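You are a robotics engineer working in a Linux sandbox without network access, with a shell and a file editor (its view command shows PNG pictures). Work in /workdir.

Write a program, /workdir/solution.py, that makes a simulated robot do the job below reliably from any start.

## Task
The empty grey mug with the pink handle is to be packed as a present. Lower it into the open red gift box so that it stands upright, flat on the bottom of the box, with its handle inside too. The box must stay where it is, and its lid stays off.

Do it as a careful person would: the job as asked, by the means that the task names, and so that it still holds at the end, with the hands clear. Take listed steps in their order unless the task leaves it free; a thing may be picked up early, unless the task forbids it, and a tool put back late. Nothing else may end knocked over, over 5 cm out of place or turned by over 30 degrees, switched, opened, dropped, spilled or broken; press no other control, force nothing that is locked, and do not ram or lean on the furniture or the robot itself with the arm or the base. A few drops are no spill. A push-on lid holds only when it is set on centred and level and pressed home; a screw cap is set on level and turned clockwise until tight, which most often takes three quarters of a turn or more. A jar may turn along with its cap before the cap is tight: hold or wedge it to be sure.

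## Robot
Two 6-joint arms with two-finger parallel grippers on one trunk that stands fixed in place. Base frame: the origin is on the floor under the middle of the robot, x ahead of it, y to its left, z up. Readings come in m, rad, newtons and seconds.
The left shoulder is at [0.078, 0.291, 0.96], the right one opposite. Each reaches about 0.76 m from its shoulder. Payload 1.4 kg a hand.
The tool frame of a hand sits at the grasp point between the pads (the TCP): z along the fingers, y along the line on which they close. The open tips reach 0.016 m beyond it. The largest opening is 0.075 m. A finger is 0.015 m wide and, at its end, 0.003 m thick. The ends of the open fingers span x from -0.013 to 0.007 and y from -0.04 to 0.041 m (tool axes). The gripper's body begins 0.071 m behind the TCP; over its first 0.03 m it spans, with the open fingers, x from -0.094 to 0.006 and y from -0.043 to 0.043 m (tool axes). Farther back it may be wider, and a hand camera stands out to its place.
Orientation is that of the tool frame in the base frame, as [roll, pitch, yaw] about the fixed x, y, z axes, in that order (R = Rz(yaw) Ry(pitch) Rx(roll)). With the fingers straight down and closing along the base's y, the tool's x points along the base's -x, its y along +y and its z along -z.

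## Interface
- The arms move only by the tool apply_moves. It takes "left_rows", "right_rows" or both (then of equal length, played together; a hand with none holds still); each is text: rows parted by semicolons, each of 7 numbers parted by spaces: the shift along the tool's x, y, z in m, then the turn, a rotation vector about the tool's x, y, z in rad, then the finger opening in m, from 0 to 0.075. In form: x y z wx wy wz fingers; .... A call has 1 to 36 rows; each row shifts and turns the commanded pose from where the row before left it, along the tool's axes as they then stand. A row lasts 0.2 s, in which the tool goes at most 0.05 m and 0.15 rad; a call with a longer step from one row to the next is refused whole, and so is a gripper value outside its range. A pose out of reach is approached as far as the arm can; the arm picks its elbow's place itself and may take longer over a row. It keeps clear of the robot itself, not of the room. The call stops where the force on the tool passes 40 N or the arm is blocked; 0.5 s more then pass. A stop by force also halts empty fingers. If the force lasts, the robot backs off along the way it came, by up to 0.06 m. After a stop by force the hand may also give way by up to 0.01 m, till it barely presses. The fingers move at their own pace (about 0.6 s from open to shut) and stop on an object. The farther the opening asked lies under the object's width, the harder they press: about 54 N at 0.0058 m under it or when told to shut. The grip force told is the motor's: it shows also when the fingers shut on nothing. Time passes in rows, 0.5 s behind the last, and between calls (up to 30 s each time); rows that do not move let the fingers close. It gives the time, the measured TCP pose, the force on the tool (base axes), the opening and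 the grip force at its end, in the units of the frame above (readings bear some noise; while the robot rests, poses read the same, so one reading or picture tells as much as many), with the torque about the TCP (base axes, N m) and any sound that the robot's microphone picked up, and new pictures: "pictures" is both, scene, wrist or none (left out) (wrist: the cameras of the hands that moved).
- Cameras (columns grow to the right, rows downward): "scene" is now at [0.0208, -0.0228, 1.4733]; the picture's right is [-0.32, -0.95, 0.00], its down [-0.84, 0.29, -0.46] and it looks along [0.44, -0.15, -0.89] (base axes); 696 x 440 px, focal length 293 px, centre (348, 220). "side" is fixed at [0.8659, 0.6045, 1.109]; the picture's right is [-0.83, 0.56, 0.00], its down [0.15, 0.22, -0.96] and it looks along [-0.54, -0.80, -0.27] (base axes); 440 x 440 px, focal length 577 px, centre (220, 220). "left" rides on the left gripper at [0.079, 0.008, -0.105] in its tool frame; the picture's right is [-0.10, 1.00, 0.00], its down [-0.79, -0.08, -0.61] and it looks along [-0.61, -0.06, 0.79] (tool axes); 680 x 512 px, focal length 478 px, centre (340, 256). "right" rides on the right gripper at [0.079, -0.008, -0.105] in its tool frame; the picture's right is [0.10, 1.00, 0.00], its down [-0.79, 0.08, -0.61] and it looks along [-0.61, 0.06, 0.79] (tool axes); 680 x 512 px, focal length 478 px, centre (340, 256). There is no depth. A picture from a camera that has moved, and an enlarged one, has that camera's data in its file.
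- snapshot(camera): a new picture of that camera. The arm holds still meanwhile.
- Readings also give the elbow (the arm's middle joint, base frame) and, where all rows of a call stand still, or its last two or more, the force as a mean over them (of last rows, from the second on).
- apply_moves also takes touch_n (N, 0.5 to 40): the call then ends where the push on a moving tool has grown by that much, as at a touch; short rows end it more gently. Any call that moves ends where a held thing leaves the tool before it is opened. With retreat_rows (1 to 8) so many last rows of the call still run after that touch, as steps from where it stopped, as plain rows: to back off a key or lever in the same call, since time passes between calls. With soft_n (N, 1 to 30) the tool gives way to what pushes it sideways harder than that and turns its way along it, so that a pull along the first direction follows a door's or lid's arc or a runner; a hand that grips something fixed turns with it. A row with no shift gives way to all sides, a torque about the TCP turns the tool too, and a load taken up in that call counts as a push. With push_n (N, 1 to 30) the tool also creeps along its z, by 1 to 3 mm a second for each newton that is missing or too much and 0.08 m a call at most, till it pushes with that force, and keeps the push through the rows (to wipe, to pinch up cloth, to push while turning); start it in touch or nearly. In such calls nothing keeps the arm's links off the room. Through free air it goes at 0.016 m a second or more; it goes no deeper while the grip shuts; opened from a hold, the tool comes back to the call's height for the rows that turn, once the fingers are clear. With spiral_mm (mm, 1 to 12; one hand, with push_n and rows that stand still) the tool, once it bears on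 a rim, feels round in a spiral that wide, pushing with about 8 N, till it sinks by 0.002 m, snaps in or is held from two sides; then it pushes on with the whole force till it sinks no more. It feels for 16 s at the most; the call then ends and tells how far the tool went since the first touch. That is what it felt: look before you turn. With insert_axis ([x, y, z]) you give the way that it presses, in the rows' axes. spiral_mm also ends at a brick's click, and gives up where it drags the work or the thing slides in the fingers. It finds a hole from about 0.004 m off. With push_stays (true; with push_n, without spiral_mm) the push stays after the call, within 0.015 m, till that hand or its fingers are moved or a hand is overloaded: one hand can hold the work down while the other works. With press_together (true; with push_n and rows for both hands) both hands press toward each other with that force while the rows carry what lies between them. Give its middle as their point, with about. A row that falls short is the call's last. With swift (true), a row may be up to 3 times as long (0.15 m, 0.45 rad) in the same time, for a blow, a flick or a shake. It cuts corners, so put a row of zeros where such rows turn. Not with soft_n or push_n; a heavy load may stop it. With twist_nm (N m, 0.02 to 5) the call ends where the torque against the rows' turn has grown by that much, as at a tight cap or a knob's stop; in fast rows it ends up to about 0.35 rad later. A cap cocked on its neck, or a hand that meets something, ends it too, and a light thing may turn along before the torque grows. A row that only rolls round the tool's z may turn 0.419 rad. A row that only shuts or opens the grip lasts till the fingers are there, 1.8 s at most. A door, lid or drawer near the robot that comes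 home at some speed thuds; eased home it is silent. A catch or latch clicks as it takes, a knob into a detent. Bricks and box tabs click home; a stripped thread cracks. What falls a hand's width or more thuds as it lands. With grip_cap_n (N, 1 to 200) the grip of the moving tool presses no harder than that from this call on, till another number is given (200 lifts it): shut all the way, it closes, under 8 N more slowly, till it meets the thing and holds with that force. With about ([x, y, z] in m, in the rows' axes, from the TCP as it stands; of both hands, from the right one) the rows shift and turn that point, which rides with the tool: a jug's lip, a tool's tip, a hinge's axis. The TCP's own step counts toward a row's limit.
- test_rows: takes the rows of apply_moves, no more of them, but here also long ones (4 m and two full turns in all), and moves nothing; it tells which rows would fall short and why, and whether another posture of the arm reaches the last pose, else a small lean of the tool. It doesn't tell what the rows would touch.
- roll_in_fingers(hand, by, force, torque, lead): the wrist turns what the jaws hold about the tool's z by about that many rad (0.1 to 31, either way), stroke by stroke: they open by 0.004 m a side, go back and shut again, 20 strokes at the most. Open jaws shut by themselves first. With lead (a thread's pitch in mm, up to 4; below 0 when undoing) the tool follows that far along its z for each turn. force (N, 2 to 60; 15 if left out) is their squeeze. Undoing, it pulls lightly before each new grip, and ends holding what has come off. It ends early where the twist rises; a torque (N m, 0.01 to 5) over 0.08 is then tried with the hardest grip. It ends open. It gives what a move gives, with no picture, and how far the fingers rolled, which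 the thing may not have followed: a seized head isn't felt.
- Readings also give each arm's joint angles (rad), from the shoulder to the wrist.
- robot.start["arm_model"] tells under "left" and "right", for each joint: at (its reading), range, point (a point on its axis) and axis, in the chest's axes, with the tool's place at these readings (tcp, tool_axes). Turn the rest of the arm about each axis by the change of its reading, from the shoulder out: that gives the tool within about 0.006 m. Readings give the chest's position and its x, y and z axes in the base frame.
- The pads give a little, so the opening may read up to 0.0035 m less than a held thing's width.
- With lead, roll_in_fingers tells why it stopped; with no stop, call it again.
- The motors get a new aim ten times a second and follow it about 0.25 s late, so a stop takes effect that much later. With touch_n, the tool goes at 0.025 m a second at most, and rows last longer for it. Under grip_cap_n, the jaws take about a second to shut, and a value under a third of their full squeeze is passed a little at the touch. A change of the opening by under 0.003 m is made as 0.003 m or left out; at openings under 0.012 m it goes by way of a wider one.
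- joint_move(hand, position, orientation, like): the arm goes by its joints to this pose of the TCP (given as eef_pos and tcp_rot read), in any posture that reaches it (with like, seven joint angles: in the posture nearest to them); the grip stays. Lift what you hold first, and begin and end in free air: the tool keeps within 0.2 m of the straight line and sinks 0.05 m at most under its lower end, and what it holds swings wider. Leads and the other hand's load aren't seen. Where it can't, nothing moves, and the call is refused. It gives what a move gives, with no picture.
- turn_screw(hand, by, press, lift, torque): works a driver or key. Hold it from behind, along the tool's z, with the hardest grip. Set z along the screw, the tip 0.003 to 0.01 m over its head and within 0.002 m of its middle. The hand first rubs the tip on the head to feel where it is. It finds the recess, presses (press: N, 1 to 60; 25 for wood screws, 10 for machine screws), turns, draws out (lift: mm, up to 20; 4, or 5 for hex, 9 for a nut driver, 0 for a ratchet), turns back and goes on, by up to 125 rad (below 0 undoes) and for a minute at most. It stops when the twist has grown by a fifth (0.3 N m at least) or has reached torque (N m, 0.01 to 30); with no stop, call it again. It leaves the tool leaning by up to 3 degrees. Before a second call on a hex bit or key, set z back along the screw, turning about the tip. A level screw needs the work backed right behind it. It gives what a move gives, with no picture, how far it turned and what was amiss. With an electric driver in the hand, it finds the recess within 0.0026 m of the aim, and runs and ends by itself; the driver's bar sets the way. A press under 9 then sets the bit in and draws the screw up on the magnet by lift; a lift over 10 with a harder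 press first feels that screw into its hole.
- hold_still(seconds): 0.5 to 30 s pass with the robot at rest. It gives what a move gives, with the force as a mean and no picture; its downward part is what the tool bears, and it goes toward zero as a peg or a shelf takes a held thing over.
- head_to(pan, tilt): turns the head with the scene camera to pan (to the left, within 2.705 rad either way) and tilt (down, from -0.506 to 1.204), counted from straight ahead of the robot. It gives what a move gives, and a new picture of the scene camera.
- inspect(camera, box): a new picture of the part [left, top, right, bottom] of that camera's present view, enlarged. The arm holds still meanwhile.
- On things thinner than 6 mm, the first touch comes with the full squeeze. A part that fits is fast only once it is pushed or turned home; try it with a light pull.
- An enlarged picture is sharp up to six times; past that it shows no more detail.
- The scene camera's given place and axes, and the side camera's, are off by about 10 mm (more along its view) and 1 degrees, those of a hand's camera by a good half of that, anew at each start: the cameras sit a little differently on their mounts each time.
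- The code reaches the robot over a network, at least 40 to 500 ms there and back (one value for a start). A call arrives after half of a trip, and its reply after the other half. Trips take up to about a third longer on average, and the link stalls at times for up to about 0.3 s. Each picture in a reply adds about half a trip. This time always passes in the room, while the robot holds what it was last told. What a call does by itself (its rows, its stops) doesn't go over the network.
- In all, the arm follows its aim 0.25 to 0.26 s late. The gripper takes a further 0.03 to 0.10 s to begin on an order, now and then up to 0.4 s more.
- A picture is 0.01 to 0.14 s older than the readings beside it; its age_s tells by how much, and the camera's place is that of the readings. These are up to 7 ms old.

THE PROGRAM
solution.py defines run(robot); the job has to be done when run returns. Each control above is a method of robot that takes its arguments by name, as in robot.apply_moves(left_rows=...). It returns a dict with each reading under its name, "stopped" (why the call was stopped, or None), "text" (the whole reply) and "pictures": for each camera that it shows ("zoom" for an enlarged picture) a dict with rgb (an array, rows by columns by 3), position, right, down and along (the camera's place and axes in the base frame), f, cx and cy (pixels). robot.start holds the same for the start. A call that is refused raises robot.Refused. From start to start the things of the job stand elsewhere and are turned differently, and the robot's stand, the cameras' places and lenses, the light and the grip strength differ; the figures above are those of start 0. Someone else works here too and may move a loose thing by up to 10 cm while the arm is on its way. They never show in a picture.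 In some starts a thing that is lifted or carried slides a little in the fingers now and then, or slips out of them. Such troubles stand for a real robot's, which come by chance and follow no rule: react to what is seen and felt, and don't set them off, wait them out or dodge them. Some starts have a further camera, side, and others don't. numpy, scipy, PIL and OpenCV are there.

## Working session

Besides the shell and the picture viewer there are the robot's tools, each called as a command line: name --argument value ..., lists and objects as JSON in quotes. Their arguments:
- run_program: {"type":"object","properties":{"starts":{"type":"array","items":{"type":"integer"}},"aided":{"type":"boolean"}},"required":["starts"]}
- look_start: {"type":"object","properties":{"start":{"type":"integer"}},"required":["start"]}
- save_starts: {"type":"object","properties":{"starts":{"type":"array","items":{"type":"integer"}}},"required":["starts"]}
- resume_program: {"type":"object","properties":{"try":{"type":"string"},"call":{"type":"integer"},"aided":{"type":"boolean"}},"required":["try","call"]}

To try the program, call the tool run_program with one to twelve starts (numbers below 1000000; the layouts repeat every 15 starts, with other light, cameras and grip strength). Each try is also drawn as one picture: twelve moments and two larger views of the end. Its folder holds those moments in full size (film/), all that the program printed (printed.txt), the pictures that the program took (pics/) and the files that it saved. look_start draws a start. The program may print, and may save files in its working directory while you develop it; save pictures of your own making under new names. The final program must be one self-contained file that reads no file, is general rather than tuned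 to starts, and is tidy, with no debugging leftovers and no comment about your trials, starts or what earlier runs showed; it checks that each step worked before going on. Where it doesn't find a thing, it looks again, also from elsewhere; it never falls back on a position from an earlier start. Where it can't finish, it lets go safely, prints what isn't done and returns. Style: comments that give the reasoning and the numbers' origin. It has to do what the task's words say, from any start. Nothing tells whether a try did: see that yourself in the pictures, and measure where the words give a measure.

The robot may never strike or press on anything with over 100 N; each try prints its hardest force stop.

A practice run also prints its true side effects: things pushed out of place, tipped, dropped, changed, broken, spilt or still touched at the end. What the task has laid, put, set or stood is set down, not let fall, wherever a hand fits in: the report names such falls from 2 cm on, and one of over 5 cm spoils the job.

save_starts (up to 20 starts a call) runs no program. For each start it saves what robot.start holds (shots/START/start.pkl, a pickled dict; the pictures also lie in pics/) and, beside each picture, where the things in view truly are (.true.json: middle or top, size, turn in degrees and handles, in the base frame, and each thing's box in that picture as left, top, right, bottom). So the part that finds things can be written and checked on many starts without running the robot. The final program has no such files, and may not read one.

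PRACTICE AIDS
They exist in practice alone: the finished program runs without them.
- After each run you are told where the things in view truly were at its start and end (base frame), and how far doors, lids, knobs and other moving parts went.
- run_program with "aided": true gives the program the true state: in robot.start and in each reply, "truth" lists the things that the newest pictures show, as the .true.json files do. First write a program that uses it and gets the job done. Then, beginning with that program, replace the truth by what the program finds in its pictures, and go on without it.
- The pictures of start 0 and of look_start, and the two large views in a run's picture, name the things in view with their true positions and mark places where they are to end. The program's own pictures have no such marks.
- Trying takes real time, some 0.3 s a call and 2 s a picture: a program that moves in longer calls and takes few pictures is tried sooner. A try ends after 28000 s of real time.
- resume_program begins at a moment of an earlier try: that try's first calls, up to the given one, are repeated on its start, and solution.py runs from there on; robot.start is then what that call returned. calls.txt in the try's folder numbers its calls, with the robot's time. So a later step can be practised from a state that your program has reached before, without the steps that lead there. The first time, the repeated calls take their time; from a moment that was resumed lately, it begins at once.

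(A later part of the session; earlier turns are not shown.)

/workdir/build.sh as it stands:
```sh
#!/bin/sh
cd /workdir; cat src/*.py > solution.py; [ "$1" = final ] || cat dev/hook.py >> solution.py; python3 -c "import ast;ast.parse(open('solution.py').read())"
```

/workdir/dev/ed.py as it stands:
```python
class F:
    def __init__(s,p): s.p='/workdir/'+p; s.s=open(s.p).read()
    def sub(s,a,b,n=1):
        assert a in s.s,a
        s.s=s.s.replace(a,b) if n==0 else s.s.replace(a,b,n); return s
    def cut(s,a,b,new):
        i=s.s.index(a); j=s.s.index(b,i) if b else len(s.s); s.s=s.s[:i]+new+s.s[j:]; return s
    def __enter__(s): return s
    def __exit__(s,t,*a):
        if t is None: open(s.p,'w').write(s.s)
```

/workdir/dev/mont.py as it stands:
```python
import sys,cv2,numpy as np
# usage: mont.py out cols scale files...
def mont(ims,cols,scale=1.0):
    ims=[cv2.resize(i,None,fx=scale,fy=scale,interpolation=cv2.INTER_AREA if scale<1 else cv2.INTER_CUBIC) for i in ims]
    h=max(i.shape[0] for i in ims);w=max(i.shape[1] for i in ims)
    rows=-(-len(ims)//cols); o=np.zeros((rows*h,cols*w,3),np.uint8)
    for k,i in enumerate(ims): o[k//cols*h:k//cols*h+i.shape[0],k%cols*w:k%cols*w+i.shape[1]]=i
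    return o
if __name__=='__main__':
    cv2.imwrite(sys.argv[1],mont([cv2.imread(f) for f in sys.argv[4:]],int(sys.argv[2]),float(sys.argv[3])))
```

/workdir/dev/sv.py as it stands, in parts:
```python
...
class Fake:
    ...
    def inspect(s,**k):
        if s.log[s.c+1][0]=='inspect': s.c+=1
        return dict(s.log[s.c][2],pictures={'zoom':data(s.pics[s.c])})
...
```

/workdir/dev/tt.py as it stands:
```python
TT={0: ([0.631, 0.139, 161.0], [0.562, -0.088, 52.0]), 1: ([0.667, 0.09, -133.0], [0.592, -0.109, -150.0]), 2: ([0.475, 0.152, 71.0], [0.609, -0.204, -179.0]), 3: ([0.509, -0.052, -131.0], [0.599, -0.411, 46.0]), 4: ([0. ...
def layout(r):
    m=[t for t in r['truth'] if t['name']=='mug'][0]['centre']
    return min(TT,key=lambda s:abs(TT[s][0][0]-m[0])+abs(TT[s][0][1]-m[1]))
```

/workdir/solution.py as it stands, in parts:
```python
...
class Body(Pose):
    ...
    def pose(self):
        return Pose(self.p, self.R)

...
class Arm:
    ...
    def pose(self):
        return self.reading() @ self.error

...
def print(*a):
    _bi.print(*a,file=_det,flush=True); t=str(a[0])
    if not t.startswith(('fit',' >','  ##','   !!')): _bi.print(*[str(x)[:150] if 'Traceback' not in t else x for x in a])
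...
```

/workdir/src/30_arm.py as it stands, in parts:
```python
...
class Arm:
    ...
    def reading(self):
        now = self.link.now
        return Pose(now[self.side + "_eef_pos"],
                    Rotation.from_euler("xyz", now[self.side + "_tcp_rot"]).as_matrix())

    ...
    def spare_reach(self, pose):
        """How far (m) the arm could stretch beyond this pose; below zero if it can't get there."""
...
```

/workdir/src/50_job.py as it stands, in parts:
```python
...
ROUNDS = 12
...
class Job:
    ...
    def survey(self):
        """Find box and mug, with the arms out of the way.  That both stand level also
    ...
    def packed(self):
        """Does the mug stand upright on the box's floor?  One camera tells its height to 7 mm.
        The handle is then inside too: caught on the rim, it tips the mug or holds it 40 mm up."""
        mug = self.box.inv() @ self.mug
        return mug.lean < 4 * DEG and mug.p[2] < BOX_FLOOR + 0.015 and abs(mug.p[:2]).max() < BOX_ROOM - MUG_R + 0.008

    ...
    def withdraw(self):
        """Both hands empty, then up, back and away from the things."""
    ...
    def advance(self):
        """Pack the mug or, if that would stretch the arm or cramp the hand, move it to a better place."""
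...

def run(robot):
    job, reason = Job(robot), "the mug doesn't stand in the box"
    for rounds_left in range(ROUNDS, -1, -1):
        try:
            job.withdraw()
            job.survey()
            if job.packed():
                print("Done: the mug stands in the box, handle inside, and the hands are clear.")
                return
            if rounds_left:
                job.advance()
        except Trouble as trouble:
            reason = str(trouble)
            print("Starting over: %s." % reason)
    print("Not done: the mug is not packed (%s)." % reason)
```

View /workdir/runs/019_start69/film.png

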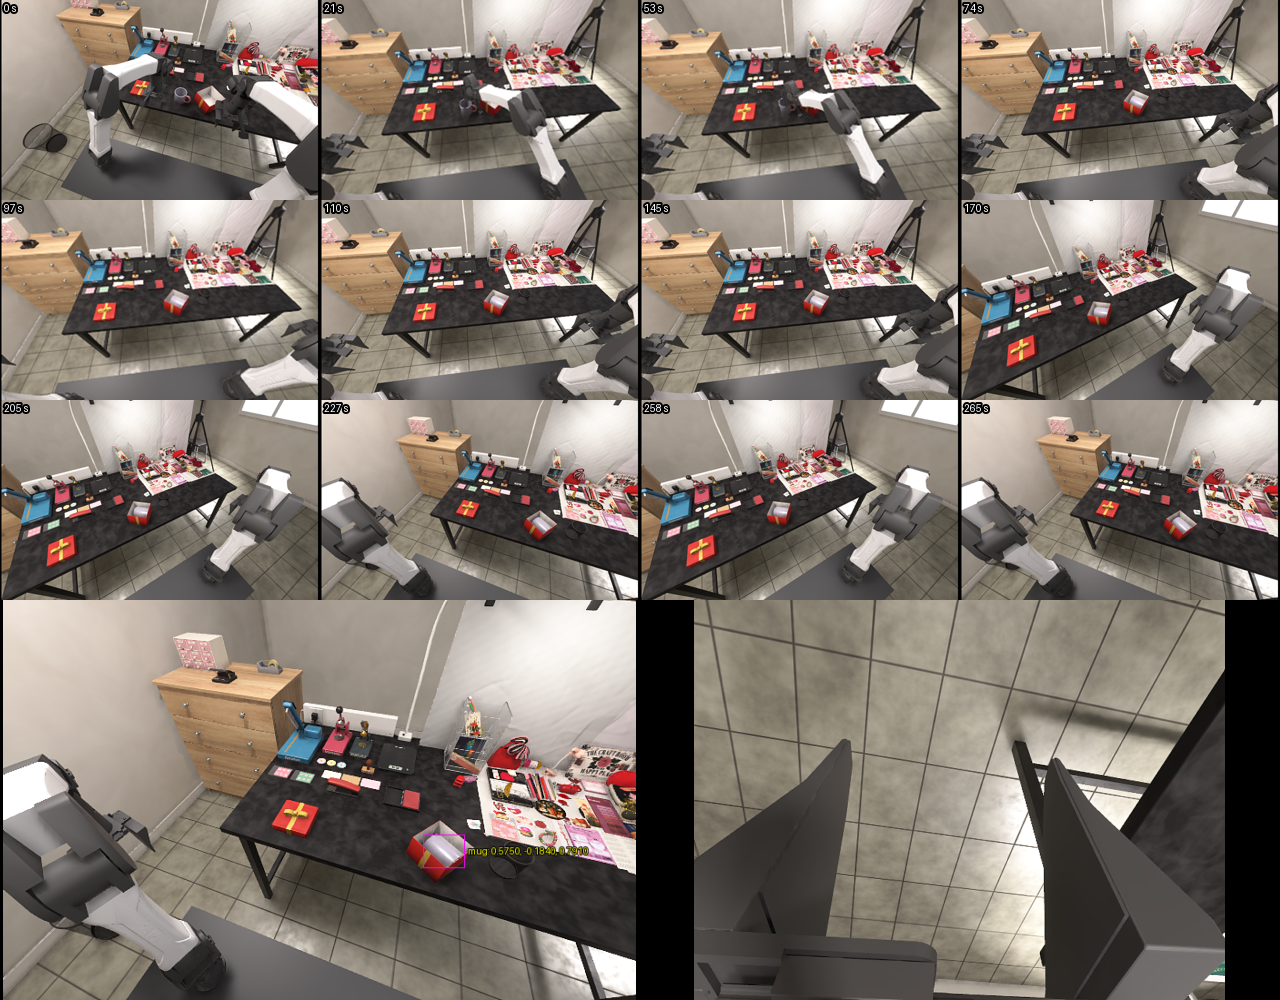

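```bash
cd /workdir && python3 - <<'EOF'
exec(open('dev/ed.py').read())
s=open('src/50_job.py').read()
a=s.index("def run(robot):")
s=s[:a]+'''def run(robot):
    job, reasons, home = Job(robot), ["it doesn't stand in the box"], None
    for rounds_left in range(ROUNDS, -1, -1):
        try:
            job.withdraw()
            job.survey()
            home = home or job.box.pose()
            if job.packed():
                print("Done: the mug stands in the box, handle inside, and the hands are clear.")
                shift = np.linalg.norm(job.box.p - home.p)
                if shift > 0.015:       # two surveys differ by up to half of that
                    print("But the box is %.0f mm from where it stood at first." % (1000 * shift))
                return
            if rounds_left:
                job.advance()
        except Trouble as trouble:
            reasons.append(str(trouble))
            if job.arm is None and reasons[-3:] == [reasons[-1]] * 3:     # with nothing touched, nothing will change
                break
            print("Starting over: %s." % trouble)
    print("Not done: the mug is not packed (%s)." % reasons[-1])
'''
open('src/50_job.py','w').write(s)
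EOF
./build.sh final; awk 'length>118' solution.py; md5sum solution.py; cp -r src dev/src_v6
```

```text
9b6c8d4138f9b7d3ec239914f788ae39  solution.py
```

run_program --starts '[207,208,209,210,211,212,213,214,215,216,217,218]'

```text
start 207: the program ran to its end; ended at 95 s after 71 calls; force stops 0; side effects: none; picture: runs/020_start207/film.png
truly, at the start (base frame, m): mug middle [0.611, 0.026, 0.8], turned 42.0 degrees; gift box middle [0.617, -0.163, 0.798], turned 1.0 degrees; box lid middle [0.64, 0.33, 0.776], turned -90.0 degrees
truly, at the end (base frame, m): mug middle [0.63, -0.161, 0.804], turned 27.0 degrees
truly, parts that move: ink pad lid turns from 0 (shut) to 180 (open) degrees: 180 at the start, 180 to 180 on the way, 180 at the end; stapler arm turns from 0 (shut) to 9 (open) degrees: -0 at the start, -0 to -0 on the way, -0 at the end
Done: the mug stands in the box, handle inside, and the hands are clear.

start 208: the program ran to its end; ended at 114 s after 69 calls; force stops 0; side effects: none; picture: runs/020_start208/film.png
truly, at the start (base frame, m): mug middle [0.612, 0.029, 0.8], turned -35.0 degrees; gift box top [0.598, -0.191, 0.754], turned 122.0 degrees; gift box middle [0.598, -0.191, 0.798], turned 122.0 degrees; box lid middle [0.64, 0.33, 0.776], turned -90.0 degrees; pen pot middle [0.712, -0.4, 0.799], turned -90.0 degrees
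truly, at the end (base frame, m): mug middle [0.605, -0.198, 0.804], turned -35.0 degrees
truly, parts that move: ink pad lid turns from 0 (shut) to 180 (open) degrees: 180 at the start, 180 to 180 on the way, 180 at the end; stapler arm turns from 0 (shut) to 9 (open) degrees: -0 at the start, -0 to -0 on the way, -0 at the end
Done: the mug stands in the box, handle inside, and the hands are clear.

start 209: the program ran to its end; ended at 140 s after 112 calls; force stops 0; side effects: none; picture: runs/020_start209/film.png
truly, at the start (base frame, m): mug middle [0.686, -0.023, 0.8], turned -64.0 degrees; box lid middle [0.59, 0.33, 0.776], turned -90.0 degrees; gift box middle [0.546, -0.244, 0.798], turned 149.0 degrees; pen pot middle [0.59, -0.53, 0.799], turned -90.0 degrees
truly, at the end (base frame, m): mug middle [0.542, -0.25, 0.804], turned -97.0 degrees; pen pot middle [0.59, -0.53, 0.799], turned -90.0 degrees; box lid middle [0.59, 0.33, 0.776], turned -90.0 degrees; gift box middle [0.546, -0.244, 0.799], turned 149.0 degrees
truly, parts that move: stapler arm turns from 0 (shut) to 9 (open) degrees: -0 at the start, -0 to -0 on the way, -0 at the end; ink pad lid turns from 0 (shut) to 180 (open) degrees: 180 at the start, 180 to 180 on the way, 180 at the end; kitchen scale tare button slides from 0 (shut) to 2 (open) mm: -0 at the start, -0 to -0 on the way, -0 at the end
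Done: the mug stands in the box, handle inside, and the hands are clear.

start 210: the program ran to its end; ended at 211 s after 138 calls; force stops 0; side effects: none; picture: runs/020_start210/film.png
truly, at the start (base frame, m): mug middle [0.631, 0.139, 0.8], turned 161.0 degrees; gift box top [0.562, -0.088, 0.754], turned 52.0 degrees; gift box middle [0.562, -0.088, 0.798], turned 52.0 degrees; pen pot middle [0.59, -0.356, 0.799], turned -90.0 degrees; box lid middle [0.59, 0.33, 0.776], turned -90.0 degrees
truly, at the end (base frame, m): mug middle [0.56, -0.079, 0.804], turned 170.0 degrees; gift box top [0.562, -0.088, 0.754], turned 52.0 degrees; pen pot middle [0.59, -0.356, 0.799], turned -90.0 degrees
truly, parts that move: stapler arm turns from 0 (shut) to 9 (open) degrees: -0 at the start, -0 to -0 on the way, -0 at the end; ink pad lid turns from 0 (shut) to 180 (open) degrees: 180 at the start, 180 to 180 on the way, 180 at the end; kitchen scale tare button slides from 0 (shut) to 2 (open) mm: -0 at the start, -0 to -0 on the way, -0 at the end
Starting over: the left arm was stopped (stopped in row 4 (left hand): the held thing left the tool; the commanded pose is now the measured one).
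Starting over: the fingers don't hold the mug's wall.
Done: the mug stands in the box, handle inside, and the hands are clear.

start 211: the program ran to its end; ended at 193 s after 184 calls; force stops 0; side effects: mug tipped; gift box was pushed out of place; picture: runs/020_start211/film.png
truly, at the start (base frame, m): mug middle [0.667, 0.09, 0.8], turned -133.0 degrees; gift box top [0.592, -0.109, 0.754], turned -150.0 degrees; gift box middle [0.592, -0.109, 0.798], turned -150.0 degrees; pen pot middle [0.64, -0.355, 0.799], turned -90.0 degrees
truly, at the end (base frame, m): mug middle [0.549, -0.019, 0.776], turned -40.0 degrees; gift box top [0.614, -0.193, 0.754], turned -151.0 degrees
truly, parts that move: stapler arm turns from 0 (shut) to 9 (open) degrees: -0 at the start, -0 to -0 on the way, -0 at the end; ink pad lid turns from 0 (shut) to 180 (open) degrees: 180 at the start, 180 to 180 on the way, 180 at the end
Starting over: the free hand's camera doesn't find the box.
Starting over: the left arm was stopped (stopped in row 6 (left hand): the held thing left the tool; the commanded pose is now the measured one).
Starting over: I can't find the mug standing upright.
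Starting over: I can't find the mug standing upright.
Not done: the mug is not packed (I can't find the mug standing upright).

start 212: the program ran to its end; ended at 310 s after 207 calls; force stops 0; side effects: none; picture: runs/020_start212/film.png
truly, at the start (base frame, m): mug middle [0.475, 0.152, 0.8], turned 71.0 degrees; gift box middle [0.609, -0.204, 0.798], turned -179.0 degrees; box lid middle [0.54, 0.33, 0.776], turned -90.0 degrees; pen pot middle [0.54, -0.501, 0.799], turned -90.0 degrees
truly, at the end (base frame, m): mug middle [0.625, -0.205, 0.804], turned 28.0 degrees; pen pot middle [0.54, -0.501, 0.799], turned -90.0 degrees; box lid middle [0.54, 0.33, 0.776], turned -90.0 degrees
truly, parts that move: stapler arm turns from 0 (shut) to 9 (open) degrees: -0 at the start, -0 to -0 on the way, -0 at the end; ink pad lid turns from 0 (shut) to 180 (open) degrees: 180 at the start, 180 to 180 on the way, 180 at the end; kitchen scale tare button slides from 0 (shut) to 2 (open) mm: -0 at the start, -0 to -0 on the way, -0 at the end; punch button slides from 0 (shut) to 6 (open) mm: -0 at the start, -0 to -0 on the way, -0 at the end
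Starting over: the mug is no longer under the hand.
Starting over: the fingers don't get down over the mug's wall.
Starting over: the mug won't stay centred over the box.
Done: the mug stands in the box, handle inside, and the hands are clear.

start 213: the program ran to its end; ended at 159 s after 109 calls; force stops 0; side effects: none; picture: runs/020_start213/film.png
truly, at the start (base frame, m): mug middle [0.509, -0.052, 0.8], turned -131.0 degrees; box lid middle [0.59, 0.28, 0.776], turned -90.0 degrees; gift box middle [0.599, -0.411, 0.798], turned 46.0 degrees; pen pot middle [0.59, -0.571, 0.799], turned -90.0 degrees
truly, at the end (base frame, m): mug middle [0.596, -0.405, 0.804], turned 160.0 degrees; pen pot middle [0.59, -0.571, 0.799], turned -90.0 degrees; gift box middle [0.599, -0.411, 0.799], turned 46.0 degrees
truly, parts that move: ink pad lid turns from 0 (shut) to 180 (open) degrees: 180 at the start, 180 to 180 on the way, 180 at the end; stapler arm turns from 0 (shut) to 9 (open) degrees: -0 at the start, -0 to -0 on the way, -0 at the end
Starting over: the right arm was stopped (stopped in row 7 (right hand): the held thing left the tool; the commanded pose is now the measured one).
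Done: the mug stands in the box, handle inside, and the hands are clear.

start 214: the program ran to its end; ended at 200 s after 136 calls; force stops 0; side effects: none; picture: runs/020_start214/film.png
truly, at the start (base frame, m): mug middle [0.634, 0.052, 0.8], turned -112.0 degrees; gift box middle [0.653, -0.156, 0.798], turned -41.0 degrees; box lid middle [0.64, 0.38, 0.776], turned -90.0 degrees
truly, at the end (base frame, m): mug middle [0.649, -0.159, 0.804], turned -107.0 degrees
truly, parts that move: stapler arm turns from 0 (shut) to 9 (open) degrees: -0 at the start, -0 to -0 on the way, -0 at the end; ink pad lid turns from 0 (shut) to 180 (open) degrees: 180 at the start, 180 to 180 on the way, 180 at the end; kitchen scale tare button slides from 0 (shut) to 2 (open) mm: -0 at the start, -0 to -0 on the way, -0 at the end; punch button slides from 0 (shut) to 6 (open) mm: -0 at the start, -0 to -0 on the way, -0 at the end
Starting over: the mug is no longer under the hand.
Done: the mug stands in the box, handle inside, and the hands are clear.

start 215: the program ran to its end; ended at 93 s after 68 calls; force stops 0; side effects: none; picture: runs/020_start215/film.png
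truly, at the start (base frame, m): mug middle [0.617, 0.091, 0.8], turned 33.0 degrees; gift box middle [0.643, -0.128, 0.798], turned -88.0 degrees; box lid middle [0.64, 0.33, 0.776], turned -90.0 degrees; pen pot middle [0.688, -0.4, 0.799], turned -90.0 degrees
truly, at the end (base frame, m): mug middle [0.659, -0.126, 0.804], turned 29.0 degrees
truly, parts that move: ink pad lid turns from 0 (shut) to 180 (open) degrees: 180 at the start, 180 to 180 on the way, 180 at the end; stapler arm turns from 0 (shut) to 9 (open) degrees: -0 at the start, -0 to -0 on the way, -0 at the end
Done: the mug stands in the box, handle inside, and the hands are clear.

start 216: the program ran to its end; ended at 141 s after 109 calls; force stops 0; side effects: none; picture: runs/020_start216/film.png
truly, at the start (base frame, m): mug middle [0.632, 0.111, 0.8], turned -91.0 degrees; gift box middle [0.581, -0.166, 0.798], turned 164.0 degrees; box lid middle [0.59, 0.38, 0.776], turned -90.0 degrees
truly, at the end (base frame, m): mug middle [0.577, -0.163, 0.804], turned -177.0 degrees; box lid middle [0.59, 0.38, 0.776], turned -90.0 degrees
truly, parts that move: stapler arm turns from 0 (shut) to 9 (open) degrees: -0 at the start, -0 to -0 on the way, -0 at the end; ink pad lid turns from 0 (shut) to 180 (open) degrees: 180 at the start, 180 to 180 on the way, 180 at the end; kitchen scale tare button slides from 0 (shut) to 2 (open) mm: -0 at the start, -0 to -0 on the way, -0 at the end; punch button slides from 0 (shut) to 6 (open) mm: -0 at the start, -0 to -0 on the way, -0 at the end
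Done: the mug stands in the box, handle inside, and the hands are clear.

start 217: the program ran to its end; ended at 98 s after 68 calls; force stops 0; side effects: none; picture: runs/020_start217/film.png
truly, at the start (base frame, m): mug middle [0.477, 0.16, 0.8], turned 153.0 degrees; gift box top [0.529, -0.164, 0.754], turned 121.0 degrees; gift box middle [0.529, -0.164, 0.798], turned 121.0 degrees; pen pot middle [0.54, -0.319, 0.799], turned -90.0 degrees; box lid middle [0.54, 0.38, 0.776], turned -90.0 degrees; torn sticker middle [0.745, -0.278, 0.75], turned -78.0 degrees
truly, at the end (base frame, m): mug middle [0.531, -0.154, 0.804], turned 149.0 degrees; box lid middle [0.54, 0.38, 0.776], turned -90.0 degrees; pen pot middle [0.54, -0.319, 0.799], turned -90.0 degrees
truly, parts that move: stapler arm turns from 0 (shut) to 9 (open) degrees: -0 at the start, -0 to -0 on the way, -0 at the end; ink pad lid turns from 0 (shut) to 180 (open) degrees: 180 at the start, 180 to 180 on the way, 180 at the end
Done: the mug stands in the box, handle inside, and the hands are clear.

start 218: the program ran to its end; ended at 106 s after 78 calls; force stops 0; side effects: none; picture: runs/020_start218/film.png
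truly, at the start (base frame, m): mug middle [0.576, 0.069, 0.8], turned 40.0 degrees; gift box top [0.53, -0.105, 0.754], turned -144.0 degrees; gift box middle [0.53, -0.105, 0.798], turned -144.0 degrees; box lid middle [0.54, 0.33, 0.776], turned -90.0 degrees; pen pot middle [0.54, -0.337, 0.799], turned -90.0 degrees
truly, at the end (base frame, m): mug middle [0.543, -0.099, 0.804], turned 62.0 degrees; pen pot middle [0.54, -0.337, 0.799], turned -90.0 degrees; box lid middle [0.54, 0.33, 0.776], turned -90.0 degrees
truly, parts that move: stapler arm turns from 0 (shut) to 9 (open) degrees: -0 at the start, -0 to -0 on the way, -0 at the end; ink pad lid turns from 0 (shut) to 180 (open) degrees: 180 at the start, 180 to 180 on the way, 180 at the end; kitchen scale tare button slides from 0 (shut) to 2 (open) mm: -0 at the start, -0 to -0 on the way, -0 at the end
Starting over: the mug is no longer under the hand.
Done: the mug stands in the box, handle inside, and the hands are clear.
```

View /workdir/runs/020_start211/film.png

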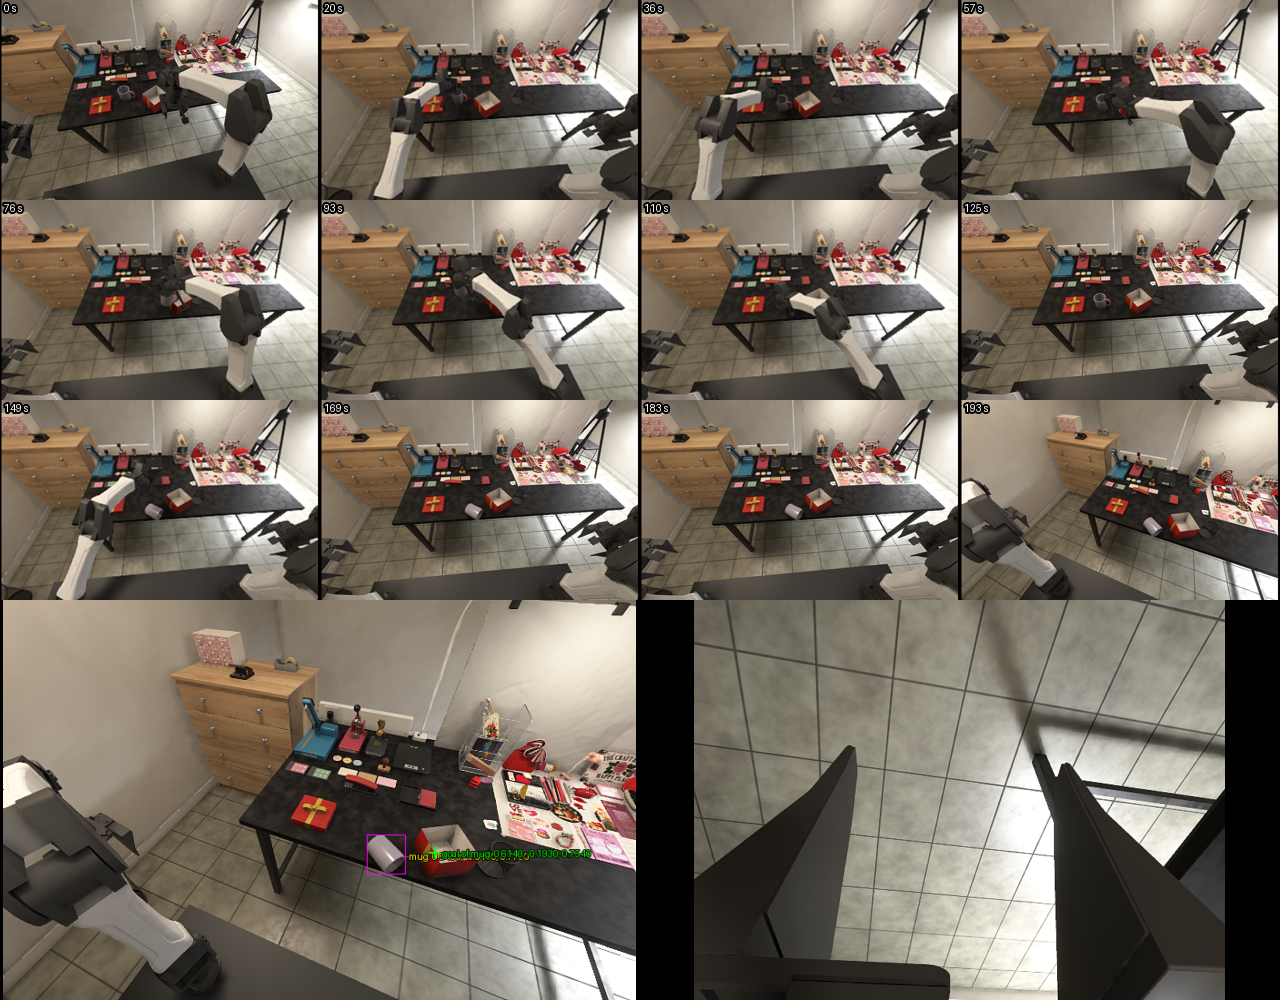

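```bash
cd /workdir && for s in 211; do ls runs/020_start$s/pics | grep png | sed 's/.png//' | head -30| tr '\n' ' '; echo; head -100 runs/020_start$s/calls.txt | tr '\n' ';' | sed 's/apply_moves/m/g; s/ s / /g'; echo; done
```

```text
000_left 000_right 000_scene 000_side 001_left 003_right 004_scene 005_zoom 006_zoom 007_zoom 010_zoom 011_left 013_left 047_scene 048_zoom 049_zoom 050_zoom 053_zoom 054_right 056_right 073_left 110_scene 111_zoom 112_zoom 113_zoom 114_zoom 117_zoom 118_left 120_left 134_scene 
1 0.1 snapshot;2 3.6 m;3 3.6 snapshot;4 4.9 head_to;5 5.5 inspect;6 5.9 inspect;7 6.2 inspect;8 13.3 m;9 13.4 inspect;10 13.5 snapshot;11 15.6 m;12 15.7 snapshot;13 17.2 m;14 18.0 m;15 19.6 m;16 20.4 m;17 21.1 m;18 21.9 m;19 23.6 m;20 25.6 m;21 26.5 m;22 28.1 m;23 29.1 m;24 30.0 m;25 31.0 m;26 31.9 m;27 32.9 m;28 33.6 m;29 34.6 m;30 35.5 m;31 36.5 m;32 37.5 m;33 38.4 m;34 39.8 m;35 41.1 m;36 42.9 m;37 43.9 m;38 45.2 m;39 49.8 m;40 50.8 head_to;41 51.2 inspect;42 51.6 inspect;43 52.0 inspect;44 57.4 m;45 57.5 inspect;46 57.6 snapshot;47 59.7 m;48 59.8 snapshot;49 61.2 m;50 62.0 m;51 62.8 m;52 64.3 m;53 65.1 m;54 66.6 m;55 68.8 m;56 71.4 m;57 72.1 m;58 73.2 m;59 75.5 m;60 81.4 m;61 81.4 snapshot;62 87.5 m;63 88.3 m;64 91.1 m;65 92.3 m;66 93.2 m;67 94.3 m;68 95.5 m;69 96.4 m;70 97.6 m;71 98.5 m;72 99.7 m;73 100.8 m;74 102.0 m;75 103.2 m;76 104.1 m;77 105.2 m;78 106.3 m;79 107.3 m;80 108.0 m;81 108.8 m;82 109.7 m;83 110.7 m;84 111.7 m;85 113.0 m;86 114.4 m;87 116.1 m;88 117.2 m;89 118.5 m;90 123.5 m;91 124.5 head_to;92 125.0 inspect;93 125.0 inspect;94 125.5 inspect;95 125.9 inspect;96 134.1 m;97 134.1 inspect;98 134.2 snapshot;99 136.3 m;100 136.4 snapshot;
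```

```bash
cd /workdir && P=runs/020_start211/pics; python3 dev/mont.py /tmp/b.png 3 0.62 $P/050_zoom.png $P/054_right.png $P/056_right.png $P/073_left.png runs/020_start211/film/04_76s.png $P/114_zoom.png
cat > solution.py <<'EOF'
def run(robot):
    s=robot.start
    r=robot.snapshot(camera='scene')
    for k in ('clock','right_eef_pos','right_tcp_rot','right_wrist_force','right_joint angles','right_grip_width'): print(k,s.get(k))
    for t in r.get('truth',[]):
        if t['name'] in('mug','gift box'): print({k:t.get(k) for k in('name','centre','yaw','tilt','foot_top_z')})
    robot.inspect(camera='scene',box=[250,140,470,300]); robot.snapshot(camera='right')
EOF
```

```text
(no output)
```

resume_program --try "020_start211" --call 58 --aided true

```text
start 211: the program ran to its end; ended at 73 s after 3 calls; force stops 0; side effects: mug is still touched; picture: runs/021_start211/film.png
truly, at the start (base frame, m): mug middle [0.667, 0.09, 0.8], turned -133.0 degrees; gift box top [0.592, -0.109, 0.754], turned -150.0 degrees; gift box middle [0.592, -0.109, 0.798], turned -150.0 degrees; pen pot middle [0.64, -0.355, 0.799], turned -90.0 degrees
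truly, at the end (base frame, m): mug middle [0.589, 0.047, 0.921], turned -129.0 degrees; gift box top [0.592, -0.109, 0.754], turned -150.0 degrees; gift box middle [0.592, -0.109, 0.798], turned -150.0 degrees; box lid middle [0.64, 0.28, 0.776], turned -90.0 degrees; stapler arm middle [0.855, 0.148, 0.791], turned to -0.0 degrees (shut 0.0, open 9.0); stapler middle [0.855, 0.15, 0.766], turned -90.0 degrees; ink pad lid middle [0.89, -0.063, 0.754], turned to 180.0 degrees (shut 0.0, open 180.0); ink pad middle [0.89, -0.136, 0.757], turned 0.0 degrees; gift card middle [0.945, 0.23, 0.75], turned -90.0 degrees
truly, parts that move: stapler arm turns from 0 (shut) to 9 (open) degrees: -0 at the start, -0 to -0 on the way, -0 at the end; ink pad lid turns from 0 (shut) to 180 (open) degrees: 180 at the start, 180 to 180 on the way, 180 at the end
clock 73.2
right_eef_pos [0.5932, 0.0855, 0.9973]
right_tcp_rot [-3.115, 0.942, -2.44]
right_wrist_force [-5.1, -4.2, -0.9]
right_joint angles [0.62, 1.112, 0.0, 0.304, 0.784, 1.531, -0.049]
right_grip_width 0.0071
{'name': 'mug', 'centre': [0.592, 0.049, 0.932], 'yaw': -129.0, 'tilt': 3, 'foot_top_z': [0.879, 0.985]}
{'name': 'gift box', 'centre': None, 'yaw': -150.0, 'tilt': None, 'foot_top_z': None}
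{'name': 'gift box', 'centre': [0.592, -0.109, 0.798], 'yaw': -150.0, 'tilt': 0, 'foot_top_z': [0.75, 0.847]}
```

View /tmp/b.png

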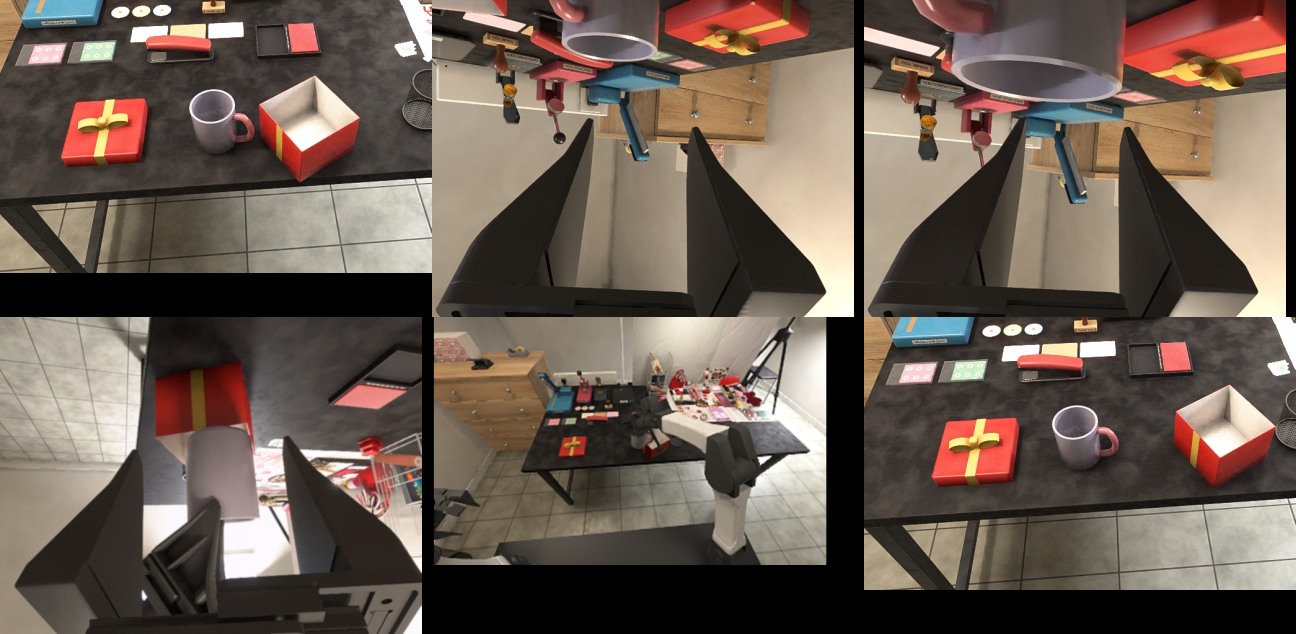

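```bash
cd /workdir && ./build.sh
```

```text
(no output)
```

resume_program --try "020_start211" --call 39 --aided true

```text
start 211: the program ran to its end; ended at 130 s after 73 calls; force stops 0; side effects: none; picture: runs/022_start211/film.png
truly, at the start (base frame, m): mug middle [0.667, 0.09, 0.8], turned -133.0 degrees; gift box top [0.592, -0.109, 0.754], turned -150.0 degrees; gift box middle [0.592, -0.109, 0.798], turned -150.0 degrees; pen pot middle [0.64, -0.355, 0.799], turned -90.0 degrees
truly, at the end (base frame, m): mug middle [0.598, -0.117, 0.804], turned -124.0 degrees; gift box top [0.592, -0.109, 0.754], turned -150.0 degrees
truly, parts that move: stapler arm turns from 0 (shut) to 9 (open) degrees: -0 at the start, -0 to -0 on the way, -0 at the end; ink pad lid turns from 0 (shut) to 180 (open) degrees: 180 at the start, 180 to 180 on the way, 180 at the end
Done: the mug stands in the box, handle inside, and the hands are clear.
calls 73 cpu 8
```

```bash
cd /workdir && head -22 runs/022_start211/detail.txt | cut -c1-260; cat dev/load.py; python3 - <<'EOF'
exec(open('dev/load.py').read())
start,log=pickle.load(open('runs/022_start211/log.pkl','rb'))
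j=Job(type('R',(),dict(start=start))()); a=j.arms[1]; print(a.upper,a.fore,a.neck)
for c,(n,k,r) in enumerate(log[:30]):
    j.link.now.update(r)
    if n=='apply_moves' and 'right_rows' in k: print(c+1,len(k['right_rows'].split(';')),r['right_eef_pos'],r['right_joint angles'],'spare %.0f'%(a.spare_reach(a.reading())*1e3))
EOF
cat > solution.py <<'EOF'
def run(robot):
    s=robot.start
    for i in range(8):
        r=robot.hold_still(seconds=0.5); t=robot.snapshot(camera='scene')
        print(r['right_eef_pos'],r['right_joint angles'],r['right_wrist_force'],[(x['centre'],x['tilt']) for x in t['truth'] if x['name']=='mug' and 'centre' in x])
EOF
```

```text
fit mount 0.96 [7.4, 0.8, -8.1]
fit mount 1.00 [-2.4, 0.5, 5.6]
fit001 c4 find_box | 1.00/124 p[568.2, -113.5, 766.1] y30 l0.3 d[-11.8, 6.5, 16.1]
fit002 c4 find_mug | 0.14/126 p[570.8, -92.8, 781.4] y30 l0.8 d[2.6, 20.7, 11.3] | 1.00/118
fit003 c5 find_mug | 0.96/148 p[591.8, 58.8, 770.8] y-0 l0.8 d[-23.2, -1.2, 20.8] | 1.00/47
fit004 c5 survey | 0.98/171 p[560.4, -118.0, 749.6] y30 l0.0 d[-7.7, -4.5, -0.4] | 0.96/314 p[585.6, 54.3, 750.4] y-113 l0.0 d[-6.2, -4.5, 0.4] | cam[1.0, 0.0, -11.0] [-0.4, 0.7, 0.0]
 > survey packed False ('mug', [0.603, 0.051, 0.8], -132.0, 0, 0.75)
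 > plan cost 10.5 right side 1 tilt 56 swing 4 handle -151 play 10.6
fit005 c9 locate_hand | 0.98/108 | cam[-29.0, -13.0, 2.0] [3.3, -2.4, 2.0]
fit006 c11 locate_hand | 0.95/106 | cam[-10.0, 8.0, -4.0] [-0.0, -0.1, -2.5]
 > take c16 t66 mug [586.0, 54.0, 750.0] inbox [107.5, 137.0, 0.8] yaw -143 lean 0.0 w 7.7 Fz 2.1 spare 26 TRUE mug [604.0, 53.0] y-130 tilt 1 foot 0 box [592.0, -109.0] y-150 clear -120
 > rise at [0.0, 0.0] to box 174 -> 174 gap 23/64 room 100/81 spare 26 -> gap 23/64 room 100/81 spare 26
 > lift c17 t69 mug [580.0, 52.0, 757.0] inbox [101.5, 138.1, 6.9] yaw -143 lean 1.8 w 7.0 Fz -6.2 spare 22 TRUE mug [602.0, 53.0] y-128 tilt 2 foot -1 box [592.0, -109.0] y-150 clear -122
 > carry c20 t74 mug [560.0, -112.0, 873.0] inbox [2.6, 5.3, 123.8] yaw -142 lean 2.7 w 7.0 Fz -3.6 spare 76 off [-10.3, 1.5, -8.4] TRUE mug [578.0, -113.0] y-126 tilt 2 foot 108 box [592.0, -109.0] y-150 clear 7
fit007 c22 post_watcher | 0.92/98 | cam[-20.0, -11.0, 5.0] [1.9, -0.1, -2.3]
fit008 c24 post_watcher | 0.95/107 | cam[-4.0, -2.0, -1.0] [-0.2, -0.2, 0.2]
fit009 c26 watch | 0.98/94 0.96/106 p[560.5, -118.3, 749.6] y30 l0.0 d[0.1, -0.3, 0.0] | 0.78/55 0.97/61 p[564.5, -101.2, 872.9] y-105 l2.2 d[3.7, 10.6, -1.6] | cam[1.0, 1.0, 0.0] [-0.1, 0.1, -0.2]
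 > watch c26 t81 mug [565.0, -101.0, 873.0] inbox [11.9, 12.9, 123.3] yaw -135 lean 2.2 w 6.6 Fz -5.6 spare 76 TRUE mug [586.0, -109.0] y-126 tilt 2 foot 120 box [592.0, -109.0] y-150 clear 10
 > steer c30 t86 mug [573.0, -114.0, 873.0] inbox [13.3, -2.8, 123.0] yaw -142 lean 0.4 w 6.6 Fz -0.5 spare 74 off [2.2, 0.5, 2.8] TRUE mug [593.0, -126.0] y-133 tilt 1 foot 122 box [592.0, -109.0] y-150 clear 4
fit010 c32 watch | 0.98/81 0.95/108 p[560.4, -118.3, 749.6] y30 l0.0 d[-0.1, 0.0, 0.0] | 0.71/28 0.89/65 p[573.5, -118.5, 874.6] y-113 l4.4 d[0.0, -4.4, 2.0] | cam[1.0, 0.0, 0.0] [-0.0, -0.0, -0.1]
 > watch c32 t86 mug [573.0, -119.0, 875.0] inbox [11.2, -6.6, 125.0] yaw -142 lean 4.4 w 6.6 Fz -0.5 spare 74 TRUE mug [593.0, -126.0] y-133 tilt 1 foot 122 box [592.0, -109.0] y-150 clear 4
 > steer c34 t89 mug [572.0, -115.0, 870.0] inbox [12.1, -3.0, 120.3] yaw -142 lean 0.0 w 6.6 Fz -5.0 spare 70 off [0.6, 0.8, 0.1] TRUE mug [592.0, -118.0] y-134 tilt 4 foot 115 box [592.0, -109.0] y-150 clear 8
import glob,sys,pickle,json
sys.path.insert(0,'/workdir/dev')
for _f in sorted(glob.glob('/workdir/src/*.py')): exec(compile(open(_f).read(),_f,'exec'))
from tt import TT
from mont import mont
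np.set_printoptions(precision=4, suppress=True, linewidth=170)
def draw(cam,things,pic=None,crop=None):
    pic=pic or cam.pictures[0]; im=pic.rgb[...,::-1].copy(); al=[]
    for t in things:
        _,u,n,K=visible_marks(cam,pic,t,things)
        if not len(u): continue
        w=max(0.0009*pixels_per_metre(cam,pic,t),1.5); off,st=find_edges(pic,u,n,K,w); al.append(u)
        for p,o,s in zip(u,off,st): cv2.circle(im,tuple(np.round(p*8).astype(int)),10,(0,255,0) if s>3 and abs(o)<=w else (255,0,255),-1,cv2.LINE_AA,3)
    if crop and al:
        u=np.vstack(al); a=np.maximum(u.min(0)-crop,0).astype(int); b=(u.max(0)+crop).astype(int); im=im[a[1]:b[1],a[0]:b[0]]
    return im
def tool(r,h): return Pose(r[h+'_eef_pos'],Rotation.from_euler('xyz',r[h+'_tcp_rot']).as_matrix())
def now_at(start,log,c):
    n=dict(start)
    for _,_,r in log[:c]: n.update(r)
    return n
0.26398232895404183 0.2522756032596097 0.07399330568801053
7 24 [0.4942, -0.0035, 0.9188] [0.585, 0.431, 0.0, 1.789, 0.002, 1.515, -0.037] spare 147
10 7 [0.5941, 0.062, 0.8756] [0.593, 1.014, 0.0, 0.923, 0.356, 1.546, -0.049] spare 30
12 4 [0.6008, 0.0888, 0.8765] [0.621, 1.101, 0.0, 0.78, 0.37, 1.55, -0.047] spare 19
13 1 [0.6031, 0.0921, 0.8798] [0.623, 1.1, 0.0, 0.785, 0.346, 1.546, -0.049] spare 19
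14 5 [0.6049, 0.0944, 0.8434] [0.625, 1.136, 0.0, 0.867, 0.211, 1.548, -0.049] spare 26
15 1 [0.6039, 0.0925, 0.8376] [0.623, 1.143, 0.0, 0.871, 0.213, 1.548, -0.049] spare 26
16 3 [0.6036, 0.0924, 0.8363] [0.621, 1.143, 0.0, 0.873, 0.213, 1.545, -0.047] spare 26
17 8 [0.6002, 0.0916, 0.8413] [0.623, 1.148, 0.0, 0.824, 0.288, 1.543, -0.044] spare 22
18 9 [0.5927, 0.084, 0.934] [0.62, 1.213, 0.0, 0.297, 0.798, 1.539, -0.044] spare 0
19 3 [0.5936, 0.086, 0.9837] [0.621, 1.133, 0.0, 0.304, 0.784, 1.539, -0.044] spare 0
20 9 [0.5813, -0.0739, 0.9584] [0.347, 0.595, 0.0, 1.339, 0.36, 1.302, -0.216] spare 76
27 5 [0.5891, -0.0851, 0.9593] [0.351, 0.595, 0.0, 1.332, 0.36, 1.407, -0.169] spare 75
28 1 [0.591, -0.0864, 0.9606] [0.353, 0.597, 0.0, 1.325, 0.361, 1.428, -0.161] spare 74
29 1 [0.5937, -0.086, 0.9633] [0.353, 0.597, 0.0, 1.325, 0.349, 1.428, -0.161] spare 74
30 1 [0.5929, -0.0857, 0.9586] [0.353, 0.604, 0.0, 1.328, 0.347, 1.428, -0.161] spare 74
```

resume_program --try "020_start211" --call 58 --aided true

```text
start 211: the program ran to its end; ended at 82 s after 16 calls; force stops 0; side effects: mug is still touched; picture: runs/023_start211/film.png
truly, at the start (base frame, m): mug middle [0.667, 0.09, 0.8], turned -133.0 degrees; gift box top [0.592, -0.109, 0.754], turned -150.0 degrees; gift box middle [0.592, -0.109, 0.798], turned -150.0 degrees; pen pot middle [0.64, -0.355, 0.799], turned -90.0 degrees
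truly, at the end (base frame, m): mug middle [0.602, 0.055, 0.952], turned -127.0 degrees; gift box top [0.592, -0.109, 0.754], turned -150.0 degrees; gift box middle [0.592, -0.109, 0.798], turned -150.0 degrees; box lid middle [0.64, 0.28, 0.776], turned -90.0 degrees; stapler arm middle [0.855, 0.148, 0.791], turned to -0.0 degrees (shut 0.0, open 9.0); stapler middle [0.855, 0.15, 0.766], turned -90.0 degrees
truly, parts that move: stapler arm turns from 0 (shut) to 9 (open) degrees: -0 at the start, -0 to -0 on the way, -0 at the end
[0.5907, 0.084, 0.9862] [0.62, 1.122, 0.0, 0.311, 0.798, 1.529, -0.049] [-4.5, -3.9, -2.4] [([0.595, 0.051, 0.94], 3)]
[0.5908, 0.084, 0.9892] [0.62, 1.122, 0.0, 0.302, 0.801, 1.529, -0.049] [-4.3, -2.4, -2.2] [([0.602, 0.055, 0.952], 6)]
[0.5908, 0.0841, 0.9892] [0.62, 1.122, 0.0, 0.3, 0.801, 1.529, -0.049] [-3.8, -2.2, -2.2] [([0.602, 0.055, 0.952], 6)]
[0.5908, 0.0841, 0.9892] [0.62, 1.122, 0.0, 0.3, 0.801, 1.529, -0.049] [-2.9, -2.8, -2.8] [([0.602, 0.055, 0.952], 6)]
[0.5908, 0.0842, 0.9893] [0.62, 1.122, 0.0, 0.3, 0.801, 1.529, -0.049] [-2.6, -2.5, -2.6] [([0.602, 0.055, 0.952], 6)]
[0.5908, 0.0842, 0.9893] [0.62, 1.122, 0.0, 0.3, 0.801, 1.529, -0.049] [-2.9, -3.0, -1.8] [([0.602, 0.055, 0.952], 6)]
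[0.5908, 0.0843, 0.9893] [0.62, 1.122, 0.0, 0.298, 0.801, 1.529, -0.049] [-2.9, -3.9, -2.2] [([0.602, 0.055, 0.952], 6)]
[0.5908, 0.0843, 0.9893] [0.62, 1.124, 0.0, 0.298, 0.803, 1.529, -0.049] [-2.5, -3.0, -1.8] [([0.602, 0.055, 0.952], 6)]
```

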